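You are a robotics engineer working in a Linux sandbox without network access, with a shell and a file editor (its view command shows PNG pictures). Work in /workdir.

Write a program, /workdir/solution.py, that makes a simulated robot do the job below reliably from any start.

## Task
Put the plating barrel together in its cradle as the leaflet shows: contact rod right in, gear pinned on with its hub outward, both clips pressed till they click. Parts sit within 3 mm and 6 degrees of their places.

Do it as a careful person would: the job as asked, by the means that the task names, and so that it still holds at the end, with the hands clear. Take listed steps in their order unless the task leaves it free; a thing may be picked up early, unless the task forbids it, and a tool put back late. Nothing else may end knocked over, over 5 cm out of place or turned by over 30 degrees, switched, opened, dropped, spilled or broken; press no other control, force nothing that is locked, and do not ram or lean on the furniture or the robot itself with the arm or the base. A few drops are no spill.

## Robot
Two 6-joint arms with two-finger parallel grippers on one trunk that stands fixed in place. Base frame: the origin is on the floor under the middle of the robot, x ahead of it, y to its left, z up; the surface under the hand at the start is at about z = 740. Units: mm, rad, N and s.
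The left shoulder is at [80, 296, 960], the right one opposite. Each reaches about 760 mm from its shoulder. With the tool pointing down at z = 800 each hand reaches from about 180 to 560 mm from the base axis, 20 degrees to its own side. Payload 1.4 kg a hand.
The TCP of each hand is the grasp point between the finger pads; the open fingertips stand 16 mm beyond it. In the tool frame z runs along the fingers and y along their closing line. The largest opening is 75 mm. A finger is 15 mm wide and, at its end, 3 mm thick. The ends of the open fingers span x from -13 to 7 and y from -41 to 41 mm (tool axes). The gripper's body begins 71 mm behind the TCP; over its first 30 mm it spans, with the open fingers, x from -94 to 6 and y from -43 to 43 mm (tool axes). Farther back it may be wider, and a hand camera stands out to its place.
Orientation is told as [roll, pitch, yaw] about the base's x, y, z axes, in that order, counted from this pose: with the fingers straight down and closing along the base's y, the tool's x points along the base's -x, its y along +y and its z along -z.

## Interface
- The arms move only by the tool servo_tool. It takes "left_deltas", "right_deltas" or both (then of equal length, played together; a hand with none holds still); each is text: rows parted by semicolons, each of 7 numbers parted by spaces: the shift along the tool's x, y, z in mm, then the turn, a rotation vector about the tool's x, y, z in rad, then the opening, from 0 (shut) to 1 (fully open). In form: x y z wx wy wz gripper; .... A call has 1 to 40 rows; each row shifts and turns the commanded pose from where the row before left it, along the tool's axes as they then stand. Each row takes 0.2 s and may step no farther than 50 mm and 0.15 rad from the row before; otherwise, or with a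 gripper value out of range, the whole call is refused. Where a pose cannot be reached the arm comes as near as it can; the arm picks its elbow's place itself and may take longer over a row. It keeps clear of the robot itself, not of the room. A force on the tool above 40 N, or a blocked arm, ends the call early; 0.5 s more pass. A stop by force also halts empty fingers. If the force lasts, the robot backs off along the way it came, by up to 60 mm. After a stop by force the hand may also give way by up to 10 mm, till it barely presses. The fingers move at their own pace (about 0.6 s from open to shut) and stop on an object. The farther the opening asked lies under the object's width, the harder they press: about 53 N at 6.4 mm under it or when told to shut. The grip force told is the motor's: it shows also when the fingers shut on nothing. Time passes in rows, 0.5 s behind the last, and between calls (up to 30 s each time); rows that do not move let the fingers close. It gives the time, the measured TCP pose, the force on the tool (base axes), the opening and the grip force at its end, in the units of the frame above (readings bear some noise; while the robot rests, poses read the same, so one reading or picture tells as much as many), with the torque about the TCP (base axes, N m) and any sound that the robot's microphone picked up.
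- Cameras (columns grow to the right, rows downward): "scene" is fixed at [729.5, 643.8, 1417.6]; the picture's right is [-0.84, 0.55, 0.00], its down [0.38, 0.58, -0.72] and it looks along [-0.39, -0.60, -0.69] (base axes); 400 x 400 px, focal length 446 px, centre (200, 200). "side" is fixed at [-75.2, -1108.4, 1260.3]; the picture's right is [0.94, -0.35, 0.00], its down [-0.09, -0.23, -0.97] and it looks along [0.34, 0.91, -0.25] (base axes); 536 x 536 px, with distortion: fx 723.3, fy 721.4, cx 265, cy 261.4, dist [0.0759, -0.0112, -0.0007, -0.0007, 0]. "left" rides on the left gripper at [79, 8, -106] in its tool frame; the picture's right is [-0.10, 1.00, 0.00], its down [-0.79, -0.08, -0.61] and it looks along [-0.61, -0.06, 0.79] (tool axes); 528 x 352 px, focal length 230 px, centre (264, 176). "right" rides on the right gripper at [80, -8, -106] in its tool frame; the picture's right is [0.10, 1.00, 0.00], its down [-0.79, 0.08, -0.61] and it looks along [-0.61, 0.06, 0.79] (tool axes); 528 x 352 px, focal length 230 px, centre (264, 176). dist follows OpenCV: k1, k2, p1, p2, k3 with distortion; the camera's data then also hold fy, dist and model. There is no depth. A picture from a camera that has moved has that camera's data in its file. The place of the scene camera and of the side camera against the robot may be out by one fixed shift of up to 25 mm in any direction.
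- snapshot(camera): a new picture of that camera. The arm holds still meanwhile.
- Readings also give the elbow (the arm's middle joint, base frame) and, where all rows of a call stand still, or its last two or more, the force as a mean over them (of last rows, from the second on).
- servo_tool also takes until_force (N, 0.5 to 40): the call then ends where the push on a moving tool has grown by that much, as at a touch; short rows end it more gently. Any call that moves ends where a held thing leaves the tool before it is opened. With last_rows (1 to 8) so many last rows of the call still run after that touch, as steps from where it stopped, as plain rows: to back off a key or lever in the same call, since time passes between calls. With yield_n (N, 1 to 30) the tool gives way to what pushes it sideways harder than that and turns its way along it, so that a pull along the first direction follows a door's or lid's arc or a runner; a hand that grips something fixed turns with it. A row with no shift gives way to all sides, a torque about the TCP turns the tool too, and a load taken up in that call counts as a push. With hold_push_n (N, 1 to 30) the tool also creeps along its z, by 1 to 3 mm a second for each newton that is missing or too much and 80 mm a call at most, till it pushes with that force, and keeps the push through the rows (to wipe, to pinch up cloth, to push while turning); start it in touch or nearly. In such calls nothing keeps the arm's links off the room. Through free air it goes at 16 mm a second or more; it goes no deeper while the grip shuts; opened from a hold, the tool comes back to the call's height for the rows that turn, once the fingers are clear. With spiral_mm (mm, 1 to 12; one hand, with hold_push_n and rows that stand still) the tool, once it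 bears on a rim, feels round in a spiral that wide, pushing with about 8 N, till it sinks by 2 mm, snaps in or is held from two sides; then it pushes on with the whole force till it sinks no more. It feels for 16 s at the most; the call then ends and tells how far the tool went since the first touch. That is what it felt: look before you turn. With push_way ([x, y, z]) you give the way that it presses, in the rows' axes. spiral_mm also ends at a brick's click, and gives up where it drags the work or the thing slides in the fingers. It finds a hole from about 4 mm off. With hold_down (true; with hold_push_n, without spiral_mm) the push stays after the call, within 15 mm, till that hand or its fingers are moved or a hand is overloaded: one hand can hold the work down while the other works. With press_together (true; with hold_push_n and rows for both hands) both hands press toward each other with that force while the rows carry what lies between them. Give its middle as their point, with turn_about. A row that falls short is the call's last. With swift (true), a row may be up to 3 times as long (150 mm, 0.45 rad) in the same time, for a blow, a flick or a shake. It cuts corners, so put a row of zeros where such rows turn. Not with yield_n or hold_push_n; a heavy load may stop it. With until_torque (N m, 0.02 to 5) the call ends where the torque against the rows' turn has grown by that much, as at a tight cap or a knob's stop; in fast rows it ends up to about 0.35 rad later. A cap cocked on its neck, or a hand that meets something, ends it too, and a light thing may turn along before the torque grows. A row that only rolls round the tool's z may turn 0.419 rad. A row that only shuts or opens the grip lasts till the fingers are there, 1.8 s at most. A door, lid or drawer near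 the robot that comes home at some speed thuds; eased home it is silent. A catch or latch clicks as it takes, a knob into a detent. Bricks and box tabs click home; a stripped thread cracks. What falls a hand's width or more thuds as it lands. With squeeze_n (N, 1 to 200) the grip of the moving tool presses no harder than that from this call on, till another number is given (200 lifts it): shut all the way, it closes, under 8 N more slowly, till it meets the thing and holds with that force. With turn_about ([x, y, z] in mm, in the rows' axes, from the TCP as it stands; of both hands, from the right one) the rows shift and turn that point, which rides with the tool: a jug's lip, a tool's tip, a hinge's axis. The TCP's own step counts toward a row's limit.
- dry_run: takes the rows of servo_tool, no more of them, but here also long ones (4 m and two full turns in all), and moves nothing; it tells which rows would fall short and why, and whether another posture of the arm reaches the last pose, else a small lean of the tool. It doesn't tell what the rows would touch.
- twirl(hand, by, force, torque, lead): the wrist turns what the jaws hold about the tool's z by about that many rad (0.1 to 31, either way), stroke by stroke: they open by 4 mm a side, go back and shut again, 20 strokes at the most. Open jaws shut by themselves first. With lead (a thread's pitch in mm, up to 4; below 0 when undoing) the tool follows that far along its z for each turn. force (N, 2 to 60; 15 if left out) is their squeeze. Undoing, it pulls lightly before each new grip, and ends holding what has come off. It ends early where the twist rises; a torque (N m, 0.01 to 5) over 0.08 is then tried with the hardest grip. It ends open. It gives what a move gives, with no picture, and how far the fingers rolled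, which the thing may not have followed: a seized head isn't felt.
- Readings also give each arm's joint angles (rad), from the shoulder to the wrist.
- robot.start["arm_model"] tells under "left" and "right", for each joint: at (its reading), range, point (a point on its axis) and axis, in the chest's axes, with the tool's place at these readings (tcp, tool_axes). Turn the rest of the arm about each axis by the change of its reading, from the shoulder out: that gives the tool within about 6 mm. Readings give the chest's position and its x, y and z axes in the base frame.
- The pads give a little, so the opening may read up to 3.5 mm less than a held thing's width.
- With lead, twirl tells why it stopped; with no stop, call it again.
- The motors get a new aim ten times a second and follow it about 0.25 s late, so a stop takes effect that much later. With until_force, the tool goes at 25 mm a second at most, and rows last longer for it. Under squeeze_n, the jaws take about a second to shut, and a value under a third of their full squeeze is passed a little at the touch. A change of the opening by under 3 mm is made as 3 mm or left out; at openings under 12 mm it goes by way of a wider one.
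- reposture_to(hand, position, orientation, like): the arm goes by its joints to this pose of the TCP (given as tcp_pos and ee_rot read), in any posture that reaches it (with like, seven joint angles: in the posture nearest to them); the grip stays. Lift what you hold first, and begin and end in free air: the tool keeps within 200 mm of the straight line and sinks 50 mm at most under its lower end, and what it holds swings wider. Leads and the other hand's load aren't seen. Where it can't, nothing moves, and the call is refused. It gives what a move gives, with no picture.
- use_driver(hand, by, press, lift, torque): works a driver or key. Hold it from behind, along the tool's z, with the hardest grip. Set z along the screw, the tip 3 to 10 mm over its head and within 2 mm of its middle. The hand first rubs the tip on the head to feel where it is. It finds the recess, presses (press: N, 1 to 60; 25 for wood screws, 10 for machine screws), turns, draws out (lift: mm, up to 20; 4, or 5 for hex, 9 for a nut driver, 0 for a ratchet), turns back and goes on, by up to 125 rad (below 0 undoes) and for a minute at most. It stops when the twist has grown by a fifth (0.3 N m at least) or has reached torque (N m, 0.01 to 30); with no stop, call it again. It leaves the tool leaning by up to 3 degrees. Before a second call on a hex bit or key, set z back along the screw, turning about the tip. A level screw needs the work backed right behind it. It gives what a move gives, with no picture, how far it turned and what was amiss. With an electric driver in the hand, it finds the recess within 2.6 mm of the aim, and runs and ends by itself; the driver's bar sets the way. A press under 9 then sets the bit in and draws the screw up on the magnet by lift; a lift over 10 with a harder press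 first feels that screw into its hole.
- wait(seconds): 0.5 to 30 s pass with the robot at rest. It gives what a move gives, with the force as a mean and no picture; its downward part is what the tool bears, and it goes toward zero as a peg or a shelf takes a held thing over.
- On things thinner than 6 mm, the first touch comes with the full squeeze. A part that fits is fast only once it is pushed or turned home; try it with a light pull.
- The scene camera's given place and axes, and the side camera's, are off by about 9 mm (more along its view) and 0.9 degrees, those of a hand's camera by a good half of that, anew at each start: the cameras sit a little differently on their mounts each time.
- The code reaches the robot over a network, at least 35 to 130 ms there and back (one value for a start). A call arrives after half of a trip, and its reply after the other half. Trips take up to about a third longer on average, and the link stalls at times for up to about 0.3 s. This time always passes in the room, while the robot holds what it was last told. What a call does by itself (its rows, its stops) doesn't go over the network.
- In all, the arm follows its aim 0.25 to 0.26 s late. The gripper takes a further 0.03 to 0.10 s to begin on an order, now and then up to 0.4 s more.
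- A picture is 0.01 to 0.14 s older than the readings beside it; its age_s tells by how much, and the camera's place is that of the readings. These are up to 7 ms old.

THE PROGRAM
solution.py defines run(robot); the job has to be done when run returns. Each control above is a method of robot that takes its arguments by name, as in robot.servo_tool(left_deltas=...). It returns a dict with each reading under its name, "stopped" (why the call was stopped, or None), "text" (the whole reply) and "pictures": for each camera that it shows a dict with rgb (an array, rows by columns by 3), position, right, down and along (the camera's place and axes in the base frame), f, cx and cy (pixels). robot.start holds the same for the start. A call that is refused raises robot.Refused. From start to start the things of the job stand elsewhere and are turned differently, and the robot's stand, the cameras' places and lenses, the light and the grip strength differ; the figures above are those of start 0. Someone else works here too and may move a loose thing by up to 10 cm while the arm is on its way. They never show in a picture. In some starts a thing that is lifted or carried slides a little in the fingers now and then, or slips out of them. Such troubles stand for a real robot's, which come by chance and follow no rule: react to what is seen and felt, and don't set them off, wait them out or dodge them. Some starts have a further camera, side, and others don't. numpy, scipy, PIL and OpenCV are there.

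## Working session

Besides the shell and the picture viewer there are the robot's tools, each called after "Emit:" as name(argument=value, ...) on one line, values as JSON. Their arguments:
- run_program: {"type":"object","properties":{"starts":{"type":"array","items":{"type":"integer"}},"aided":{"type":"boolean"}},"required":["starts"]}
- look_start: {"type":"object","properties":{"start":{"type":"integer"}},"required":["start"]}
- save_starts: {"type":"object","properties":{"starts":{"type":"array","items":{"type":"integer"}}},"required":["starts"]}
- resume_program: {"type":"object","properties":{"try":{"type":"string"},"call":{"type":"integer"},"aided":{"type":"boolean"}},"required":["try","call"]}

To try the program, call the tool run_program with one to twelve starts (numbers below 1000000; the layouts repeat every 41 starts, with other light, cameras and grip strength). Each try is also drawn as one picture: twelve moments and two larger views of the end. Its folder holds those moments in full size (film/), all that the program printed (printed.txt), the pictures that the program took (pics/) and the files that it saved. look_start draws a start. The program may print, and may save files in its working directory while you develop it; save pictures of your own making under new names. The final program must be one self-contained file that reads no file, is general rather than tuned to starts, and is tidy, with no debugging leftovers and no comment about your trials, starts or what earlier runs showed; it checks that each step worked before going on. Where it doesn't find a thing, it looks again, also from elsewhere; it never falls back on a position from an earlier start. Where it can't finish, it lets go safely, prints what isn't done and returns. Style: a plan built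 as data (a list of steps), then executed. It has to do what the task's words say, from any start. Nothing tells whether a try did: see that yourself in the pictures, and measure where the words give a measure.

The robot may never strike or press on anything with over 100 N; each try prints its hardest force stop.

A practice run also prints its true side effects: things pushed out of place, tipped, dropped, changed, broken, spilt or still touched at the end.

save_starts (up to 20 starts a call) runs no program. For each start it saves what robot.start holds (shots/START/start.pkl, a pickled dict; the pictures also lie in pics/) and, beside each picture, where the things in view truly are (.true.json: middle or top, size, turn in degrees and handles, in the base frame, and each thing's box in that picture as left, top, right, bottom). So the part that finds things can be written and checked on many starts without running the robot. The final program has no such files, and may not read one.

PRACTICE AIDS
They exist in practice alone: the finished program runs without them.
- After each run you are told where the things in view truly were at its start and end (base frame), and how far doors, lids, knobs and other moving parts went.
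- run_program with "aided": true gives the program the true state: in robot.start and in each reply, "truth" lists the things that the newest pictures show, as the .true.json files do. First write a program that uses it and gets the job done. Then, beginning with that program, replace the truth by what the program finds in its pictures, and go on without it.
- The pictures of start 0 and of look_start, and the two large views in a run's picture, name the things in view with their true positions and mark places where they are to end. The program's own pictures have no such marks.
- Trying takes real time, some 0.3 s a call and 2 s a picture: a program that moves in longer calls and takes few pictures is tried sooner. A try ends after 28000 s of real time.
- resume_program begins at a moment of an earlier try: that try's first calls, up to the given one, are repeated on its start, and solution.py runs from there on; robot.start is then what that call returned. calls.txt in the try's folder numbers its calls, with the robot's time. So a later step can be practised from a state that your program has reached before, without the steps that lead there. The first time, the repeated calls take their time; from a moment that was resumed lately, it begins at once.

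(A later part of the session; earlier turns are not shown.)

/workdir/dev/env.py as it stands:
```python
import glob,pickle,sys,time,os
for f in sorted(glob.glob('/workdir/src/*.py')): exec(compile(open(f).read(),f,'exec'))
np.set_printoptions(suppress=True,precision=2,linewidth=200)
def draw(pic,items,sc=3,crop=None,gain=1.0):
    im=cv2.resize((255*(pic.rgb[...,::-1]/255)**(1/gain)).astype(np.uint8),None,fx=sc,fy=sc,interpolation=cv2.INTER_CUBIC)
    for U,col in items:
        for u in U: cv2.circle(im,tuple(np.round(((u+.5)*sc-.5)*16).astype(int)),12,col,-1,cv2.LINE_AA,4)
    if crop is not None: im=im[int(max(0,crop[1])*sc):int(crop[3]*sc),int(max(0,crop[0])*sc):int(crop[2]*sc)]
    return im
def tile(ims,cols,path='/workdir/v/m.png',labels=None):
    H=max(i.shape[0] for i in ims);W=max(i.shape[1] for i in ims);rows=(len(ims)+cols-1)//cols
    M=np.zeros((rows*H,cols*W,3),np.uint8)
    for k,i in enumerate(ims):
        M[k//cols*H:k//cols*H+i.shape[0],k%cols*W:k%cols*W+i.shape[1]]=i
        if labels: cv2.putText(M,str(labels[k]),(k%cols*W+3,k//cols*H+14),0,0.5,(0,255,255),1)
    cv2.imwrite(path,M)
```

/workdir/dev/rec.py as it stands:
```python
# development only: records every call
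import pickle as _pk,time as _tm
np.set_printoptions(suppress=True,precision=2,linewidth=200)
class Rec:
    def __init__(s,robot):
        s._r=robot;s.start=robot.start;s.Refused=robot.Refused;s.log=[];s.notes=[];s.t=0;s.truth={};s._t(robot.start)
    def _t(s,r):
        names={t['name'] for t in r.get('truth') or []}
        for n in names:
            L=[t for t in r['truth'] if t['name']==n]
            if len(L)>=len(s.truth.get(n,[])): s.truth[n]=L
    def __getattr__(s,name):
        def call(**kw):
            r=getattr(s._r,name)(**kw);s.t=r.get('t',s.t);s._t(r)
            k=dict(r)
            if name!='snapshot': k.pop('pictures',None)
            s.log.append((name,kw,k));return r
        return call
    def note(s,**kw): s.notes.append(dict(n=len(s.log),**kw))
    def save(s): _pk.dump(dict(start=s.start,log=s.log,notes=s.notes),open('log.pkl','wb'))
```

View /workdir/v/m.png

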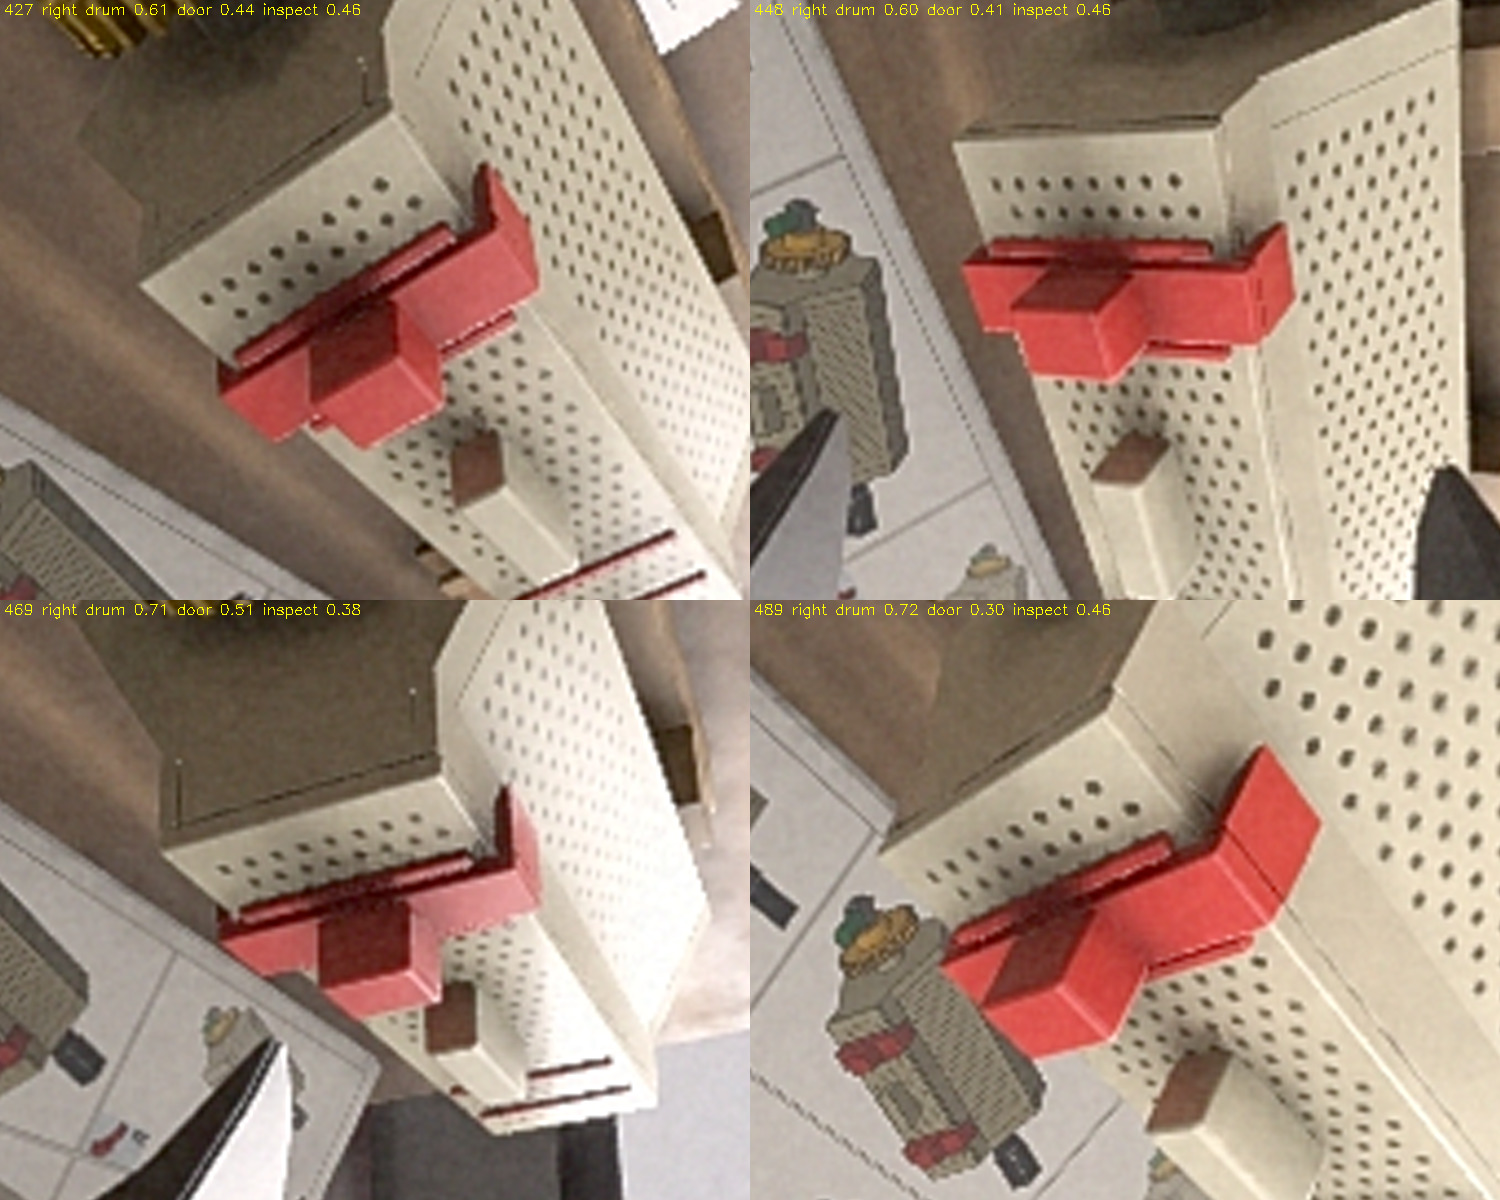

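```bash
cd /workdir; export OMP_NUM_THREADS=1; for s in 8 35 2; do echo == $s; awk '/STEP 0/,/STEP 1/' runs/013_start$s/trace.txt | cut -c1-380 | head -22; done; python dev/ov.py 013_start35 tag:drum:0:6 w300 c3 raw
```

```text
== 8
 43  138s STEP 0 baffle into its slot
 45  145s locate baffle 0.84 [-120 130 -22] [1.3 0.8 0.7]
 45  145s choose left direct merit 2.2 width 4 lean 24 spot cpu 32
 47  152s  pregrasp q 0.52 [0.4 -1.4 -0.2][-0.1 0.2 1.1] [0.8 2.2 0.5]
 54  160s  lower 0.6 miss [-0.7 0.5 -0.6] F [0 0 2]
 55  161s  grip 0 -> 3.1
 57  163s  held 0.65 tip [0.0 0.0 0.0] turn [0.0 0.0 0.0] w 3.1
 59  167s  held 0.56 tip [0.0 0.0 0.0] turn [0.0 0.0 0.0] w 3.1
 59  167s  drum 0.63/214  mouth [-0.8 -1.4 0.6] [-0.4 -0.0 -0.4]
 61  174s  drum 0.59/207  mouth [-0.1 0.6 -0.3] [-0.1 -0.0 0.2]
 63  180s  drum 0.50/253  mouth [0.3 0.2 -0.7] [0.0 0.1 0.1]
 64  186s  watch 0.53/100[-0.3 -0.9 0.4] 0.67/100[-0.8 -0.5 0.3] tip [-1.5 -0.3 0.0] turn [0.1 0.4 0.5]
 68  189s  drum 0.63/220  mouth [0.4 0.3 0.6] [-0.3 -0.1 -0.1]
 78  202s  slide 92:93.2[-0.6 -0.5]F2 90:90.9[-0.4 0.6]F1 88:89.6[0.2 0.9]F0 86:87.9[0.6 0.5]F1 84:87.1[0.8 0.1]F1 82:85.0[-0.5 -4.0]F-1 80:84.1[-0.9 -4.0]F0 76:80.5[-1.1 -2.5]F1
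 83  212s  slide 78:82.4[-0.2 -3.3]F-2 74:78.5[-1.9 -1.1]F2 70:75.9[-1.2 -1.5]F2
 87  216s  slide 72:75.4[-0.5 0.4]F4 68:74.5[-0.9 0.1]F10
 92  222s  slide 70:73.5[-0.4 -0.0]F1 66:70.0[-0.3 -0.1]F0 62:67.4[-0.3 0.3]F2
 98  228s  slide 63:67.9[-0.4 -0.3]F1 59:63.6[-0.6 -0.4]F2 55:59.1[-0.4 0.1]F2 51:56.6[0.0 0.2]F1
101  231s  slide 53:57.7[-1.4 0.7]F1
105  235s  slide 54:58.0[0.2 -0.1]F2 50:54.9[0.2 -0.2]F1
107  239s  held 0.32 tip [0.0 0.0 0.0] turn [0.0 0.0 0.0] w 7.0
107  239s  drum 0.35/265  mouth [-3.7 -3.6 9.5] [0.5 -2.0 -0.6]
== 35
 40  116s STEP 0 baffle into its slot
 43  132s locate baffle 0.54 [-120 130 -22] [0.6 1.  0.6]
 43  132s choose left direct merit 2.2 width 4 lean 24 spot cpu 28
 45  138s  pregrasp q 0.52 [0.8 -0.5 -0.0][0.2 0.0 -0.0] [-0.2  1.5  0.5]
 52  145s  lower -0.3 miss [0.7 -0.8 0.3] F [-0 0 2]
 53  146s  grip 0 -> 3.0
 55  148s  held 0.56 tip [0.0 0.0 0.0] turn [0.0 0.0 0.0] w 3.0
 57  152s  held 0.52 tip [0.0 0.0 0.0] turn [0.0 0.0 0.0] w 3.0
 57  152s  drum 0.73/190  mouth [-0.6 -0.8 0.2] [-0.3 -0.2 -0.2]
 59  157s  drum 0.55/228  mouth [-0.2 1.7 -0.2] [0.2 -0.0 0.3]
 61  164s  drum 0.65/174  mouth [0.7 -0.7 -0.2] [0.0 0.0 0.1]
 62  171s  watch 0.62/98[-0.7 -0.7 0.3] 0.62/97[0.1 -1.0 0.3] tip [0.2 -0.1 -0.3] turn [-0.1 -0.3 0.6]
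 68  176s  drum 0.72/201  mouth [0.4 0.6 -0.1] [-0.2 -0.1 -0.1]
103  213s  slide 92:92.9[-0.1 0.5]F-1 90:90.7[-0.3 0.7]F1 88:89.1[0.2 0.4]F1 86:87.8[0.2 0.5]F1 84:85.9[0.5 0.0]F2 82:83.8[-0.3 -3.8]F-1 80:83.5[-0.0 -3.2]F0 76:79.3[-1.3 -0.9]F2 72:75.5[-0.8 0.3]F3 .. 4:6.4[0.1 1.5]F2 2:4.7[0.1 1.2]F2 -0:2.2[0.1 1.5]F2 -2:0.6[-0.4 0.9]F1 -4:-0.7[0.0 1.2]F5
105  216s  grip 10 -> 10.0
109  230s  drum 0.60/189  mouth [-0.6 1.6 -0.3] [0.2 -0.2 -0.1]
109  230s inspect -0.5 q 0.50 [-1.8 0.4 -0.5] [-0.2 0.6 -0.1] [([0.0, 0.0, 4.0], -97.0, 90)]
109  230s STEP 1 contact rod right in
== 2
 43  144s STEP 0 baffle into its slot
 45  149s locate baffle 0.70 [-120 130 -23] [ 2.   2.7 -0.2]
 45  149s choose left direct merit 2.2 width 4 lean 24 spot cpu 31
 47  156s  pregrasp q 0.51 [-0.4 -0.4 -0.2][0.0 0.2 0.4] [ 2.4  3.1 -0.4]
 53  164s  lower -0.6 miss [-0.4 -0.1 0.6] F [1 1 2]
 54  165s  grip 0 -> 3.1
 56  167s  held 0.53 tip [0.0 0.0 0.0] turn [0.0 0.0 0.0] w 3.1
 58  171s  held 0.54 tip [0.0 0.0 0.0] turn [0.0 0.0 0.0] w 3.1
 58  171s  drum 0.63/201  mouth [-0.4 -0.7 0.8] [-0.3 -0.1 -0.3]
 60  177s  drum 0.53/234  mouth [-0.6 0.4 -0.1] [-0.0 0.1 0.2]
 62  180s  drum 0.54/243  mouth [0.5 -0.0 0.3] [-0.2 -0.2 0.0]
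 63  186s  watch 0.76/103[-0.5 -0.7 0.4] 0.54/81[-0.9 -0.1 0.4] tip [0.1 0.7 0.1] turn [-0.5 0.4 0.4]
 68  191s  drum 0.62/207  mouth [-0.4 -0.3 0.7] [-0.3 -0.0 -0.2]
 76  202s  slide 92:91.6[-0.7 0.2]F0 90:91.4[0.9 -0.7]F2 88:88.2[-0.2 0.7]F3 86:86.8[0.0 -0.3]F1 84:84.8[0.0 0.1]F1 82:87.2[3.4 -7.2]F0
 79  208s  slide 85:89.7[0.6 -0.9]F2
 84  213s  slide 88:89.7[-3.8 2.0]F1 86:88.6[-3.2 1.3]F2 84:87.3[-3.2 1.3]F4
 88  217s  slide 85:87.6[-2.3 1.9]F5 83:87.3[-2.4 1.7]F8
 92  221s  slide 85:87.9[-3.2 1.8]F4 83:87.5[-3.0 2.1]F7
 95  224s  slide 85:89.2[-3.7 3.5]F1
100  230s  slide 87:88.9[-3.8 2.4]F1 85:87.8[-4.1 3.0]F4 83:87.3[-3.8 2.9]F6
102  231s  held 0.47 tip [0.0 0.0 0.0] turn [0.0 0.0 0.0] w 3.1
102  231s  drum 0.63/202  mouth [0.7 0.5 -0.0] [-0.2 0.0 -0.0]
```

View /workdir/v/m.png

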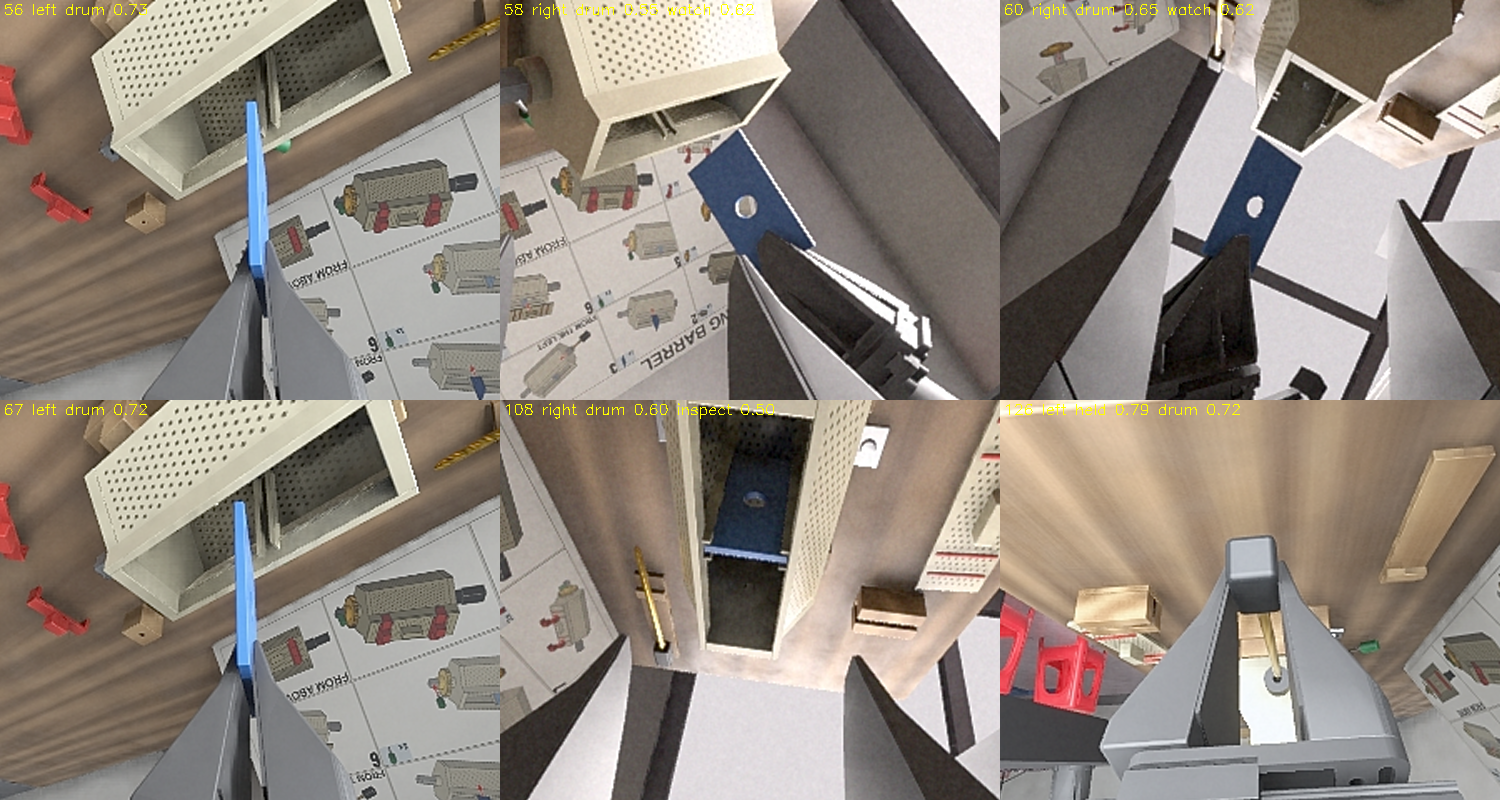

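```bash
cd /workdir; grep -h "survey" runs/01[0-3]*/trace.txt runs/00[7-9]*/trace.txt 2>/dev/null | grep -o "leaflet [0-9.]* \[[^]]*\]" | tr '\n' ';'; echo; cat dev/sub.py dev/env.py; cp -r src /workdir/dev/src_013; cat dev/fake2.py | head -80
```

```text
leaflet 0.62 [153 65];leaflet 0.66 [165 35];leaflet 0.50 [165 -110];leaflet 0.62 [153 65];leaflet 0.65 [165 35];leaflet 0.51 [165 -110];
def sub(f,a,b):
    s=open('/workdir/'+f).read();assert s.count(a)>=1,(f,a);open('/workdir/'+f,'w').write(s.replace(a,b))
import glob,pickle,sys,time,os
for f in sorted(glob.glob('/workdir/src/*.py')): exec(compile(open(f).read(),f,'exec'))
np.set_printoptions(suppress=True,precision=2,linewidth=200)
def draw(pic,items,sc=3,crop=None,gain=1.0):
    im=cv2.resize((255*(pic.rgb[...,::-1]/255)**(1/gain)).astype(np.uint8),None,fx=sc,fy=sc,interpolation=cv2.INTER_CUBIC)
    for U,col in items:
        for u in U: cv2.circle(im,tuple(np.round(((u+.5)*sc-.5)*16).astype(int)),12,col,-1,cv2.LINE_AA,4)
    if crop is not None: im=im[int(max(0,crop[1])*sc):int(crop[3]*sc),int(max(0,crop[0])*sc):int(crop[2]*sc)]
    return im
def tile(ims,cols,path='/workdir/v/m.png',labels=None):
    H=max(i.shape[0] for i in ims);W=max(i.shape[1] for i in ims);rows=(len(ims)+cols-1)//cols
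    M=np.zeros((rows*H,cols*W,3),np.uint8)
    for k,i in enumerate(ims):
        M[k//cols*H:k//cols*H+i.shape[0],k%cols*W:k%cols*W+i.shape[1]]=i
        if labels: cv2.putText(M,str(labels[k]),(k%cols*W+3,k//cols*H+14),0,0.5,(0,255,255),1)
    cv2.imwrite(path,M)
# offline stand-in with parts (no contact), to catch logic errors: python dev/fake2.py layout
exec(open('/workdir/dev/fake.py').read().split("if __name__")[0])
exec(open('/workdir/dev/t16.py').read().split("if __name__")[0].split('layout\n',1)[1])
COL={BAFFLE:(70,120,220),ROD:(200,150,40),GEAR:(235,180,50),PIN:(50,140,70),DOOR:(225,222,195),CLIP:(215,55,50)}
class Fake2(Fake):
    def setup(s):
        s.th.setdefault('baffle plate',[dict(name='baffle plate',centre=s.D+[-120,130],yaw=-90)]);s.th.setdefault('contact rod',[dict(name='contact rod',centre=s.D+[100,173.5],yaw=90)])
        s.parts=[[NAMES[n],truepose(n,t),None] for n in NAMES for t in s.th.get(n,[])]
    def extra(s):
        o=[]
        for k,pose,_ in s.parts:
            for i,h in enumerate(k.shape.hulls): o.append((h,pose,(60,60,65) if k is ROD and i==2 else(180,180,180) if k is PIN and i else(215,55,50) if k is DOOR and i>2 else COL[k]))
            if k is GEAR: o.append((corners((-6.4,6.4),(-6.4,6.4),(18,18.05)),pose,(90,70,20)))
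        return o
    def moved(s,a,opening):
        T=a.tool();mine=[p for p in s.parts if p[2] is not None and p[2][0] is a]
        if mine and opening>0: mine[0][2]=None;mine=[]
        if not mine and opening==0 and a.width>0:
            for p in s.parts:
                far,turn=gap(p[1]@p[0].grips,T);k=(far+100*turn).argmin()
                if far[k]<5: p[2]=(a,inv(T)@p[1],p[0].widths[k]-1);mine=[p];break
        if mine: mine[0][1]=T@mine[0][2][1];a.width=mine[0][2][2]
        else: a.width=opening
if __name__=='__main__':
    exec(open('/workdir/dev/rec.py').read());exec(open('/workdir/dev/x4.py').read());os.makedirs('/tmp/f',exist_ok=True);os.chdir('/tmp/f');F=Fake2(int(sys.argv[1]));run(F);print(F.t,F.calls,F.pics)
```

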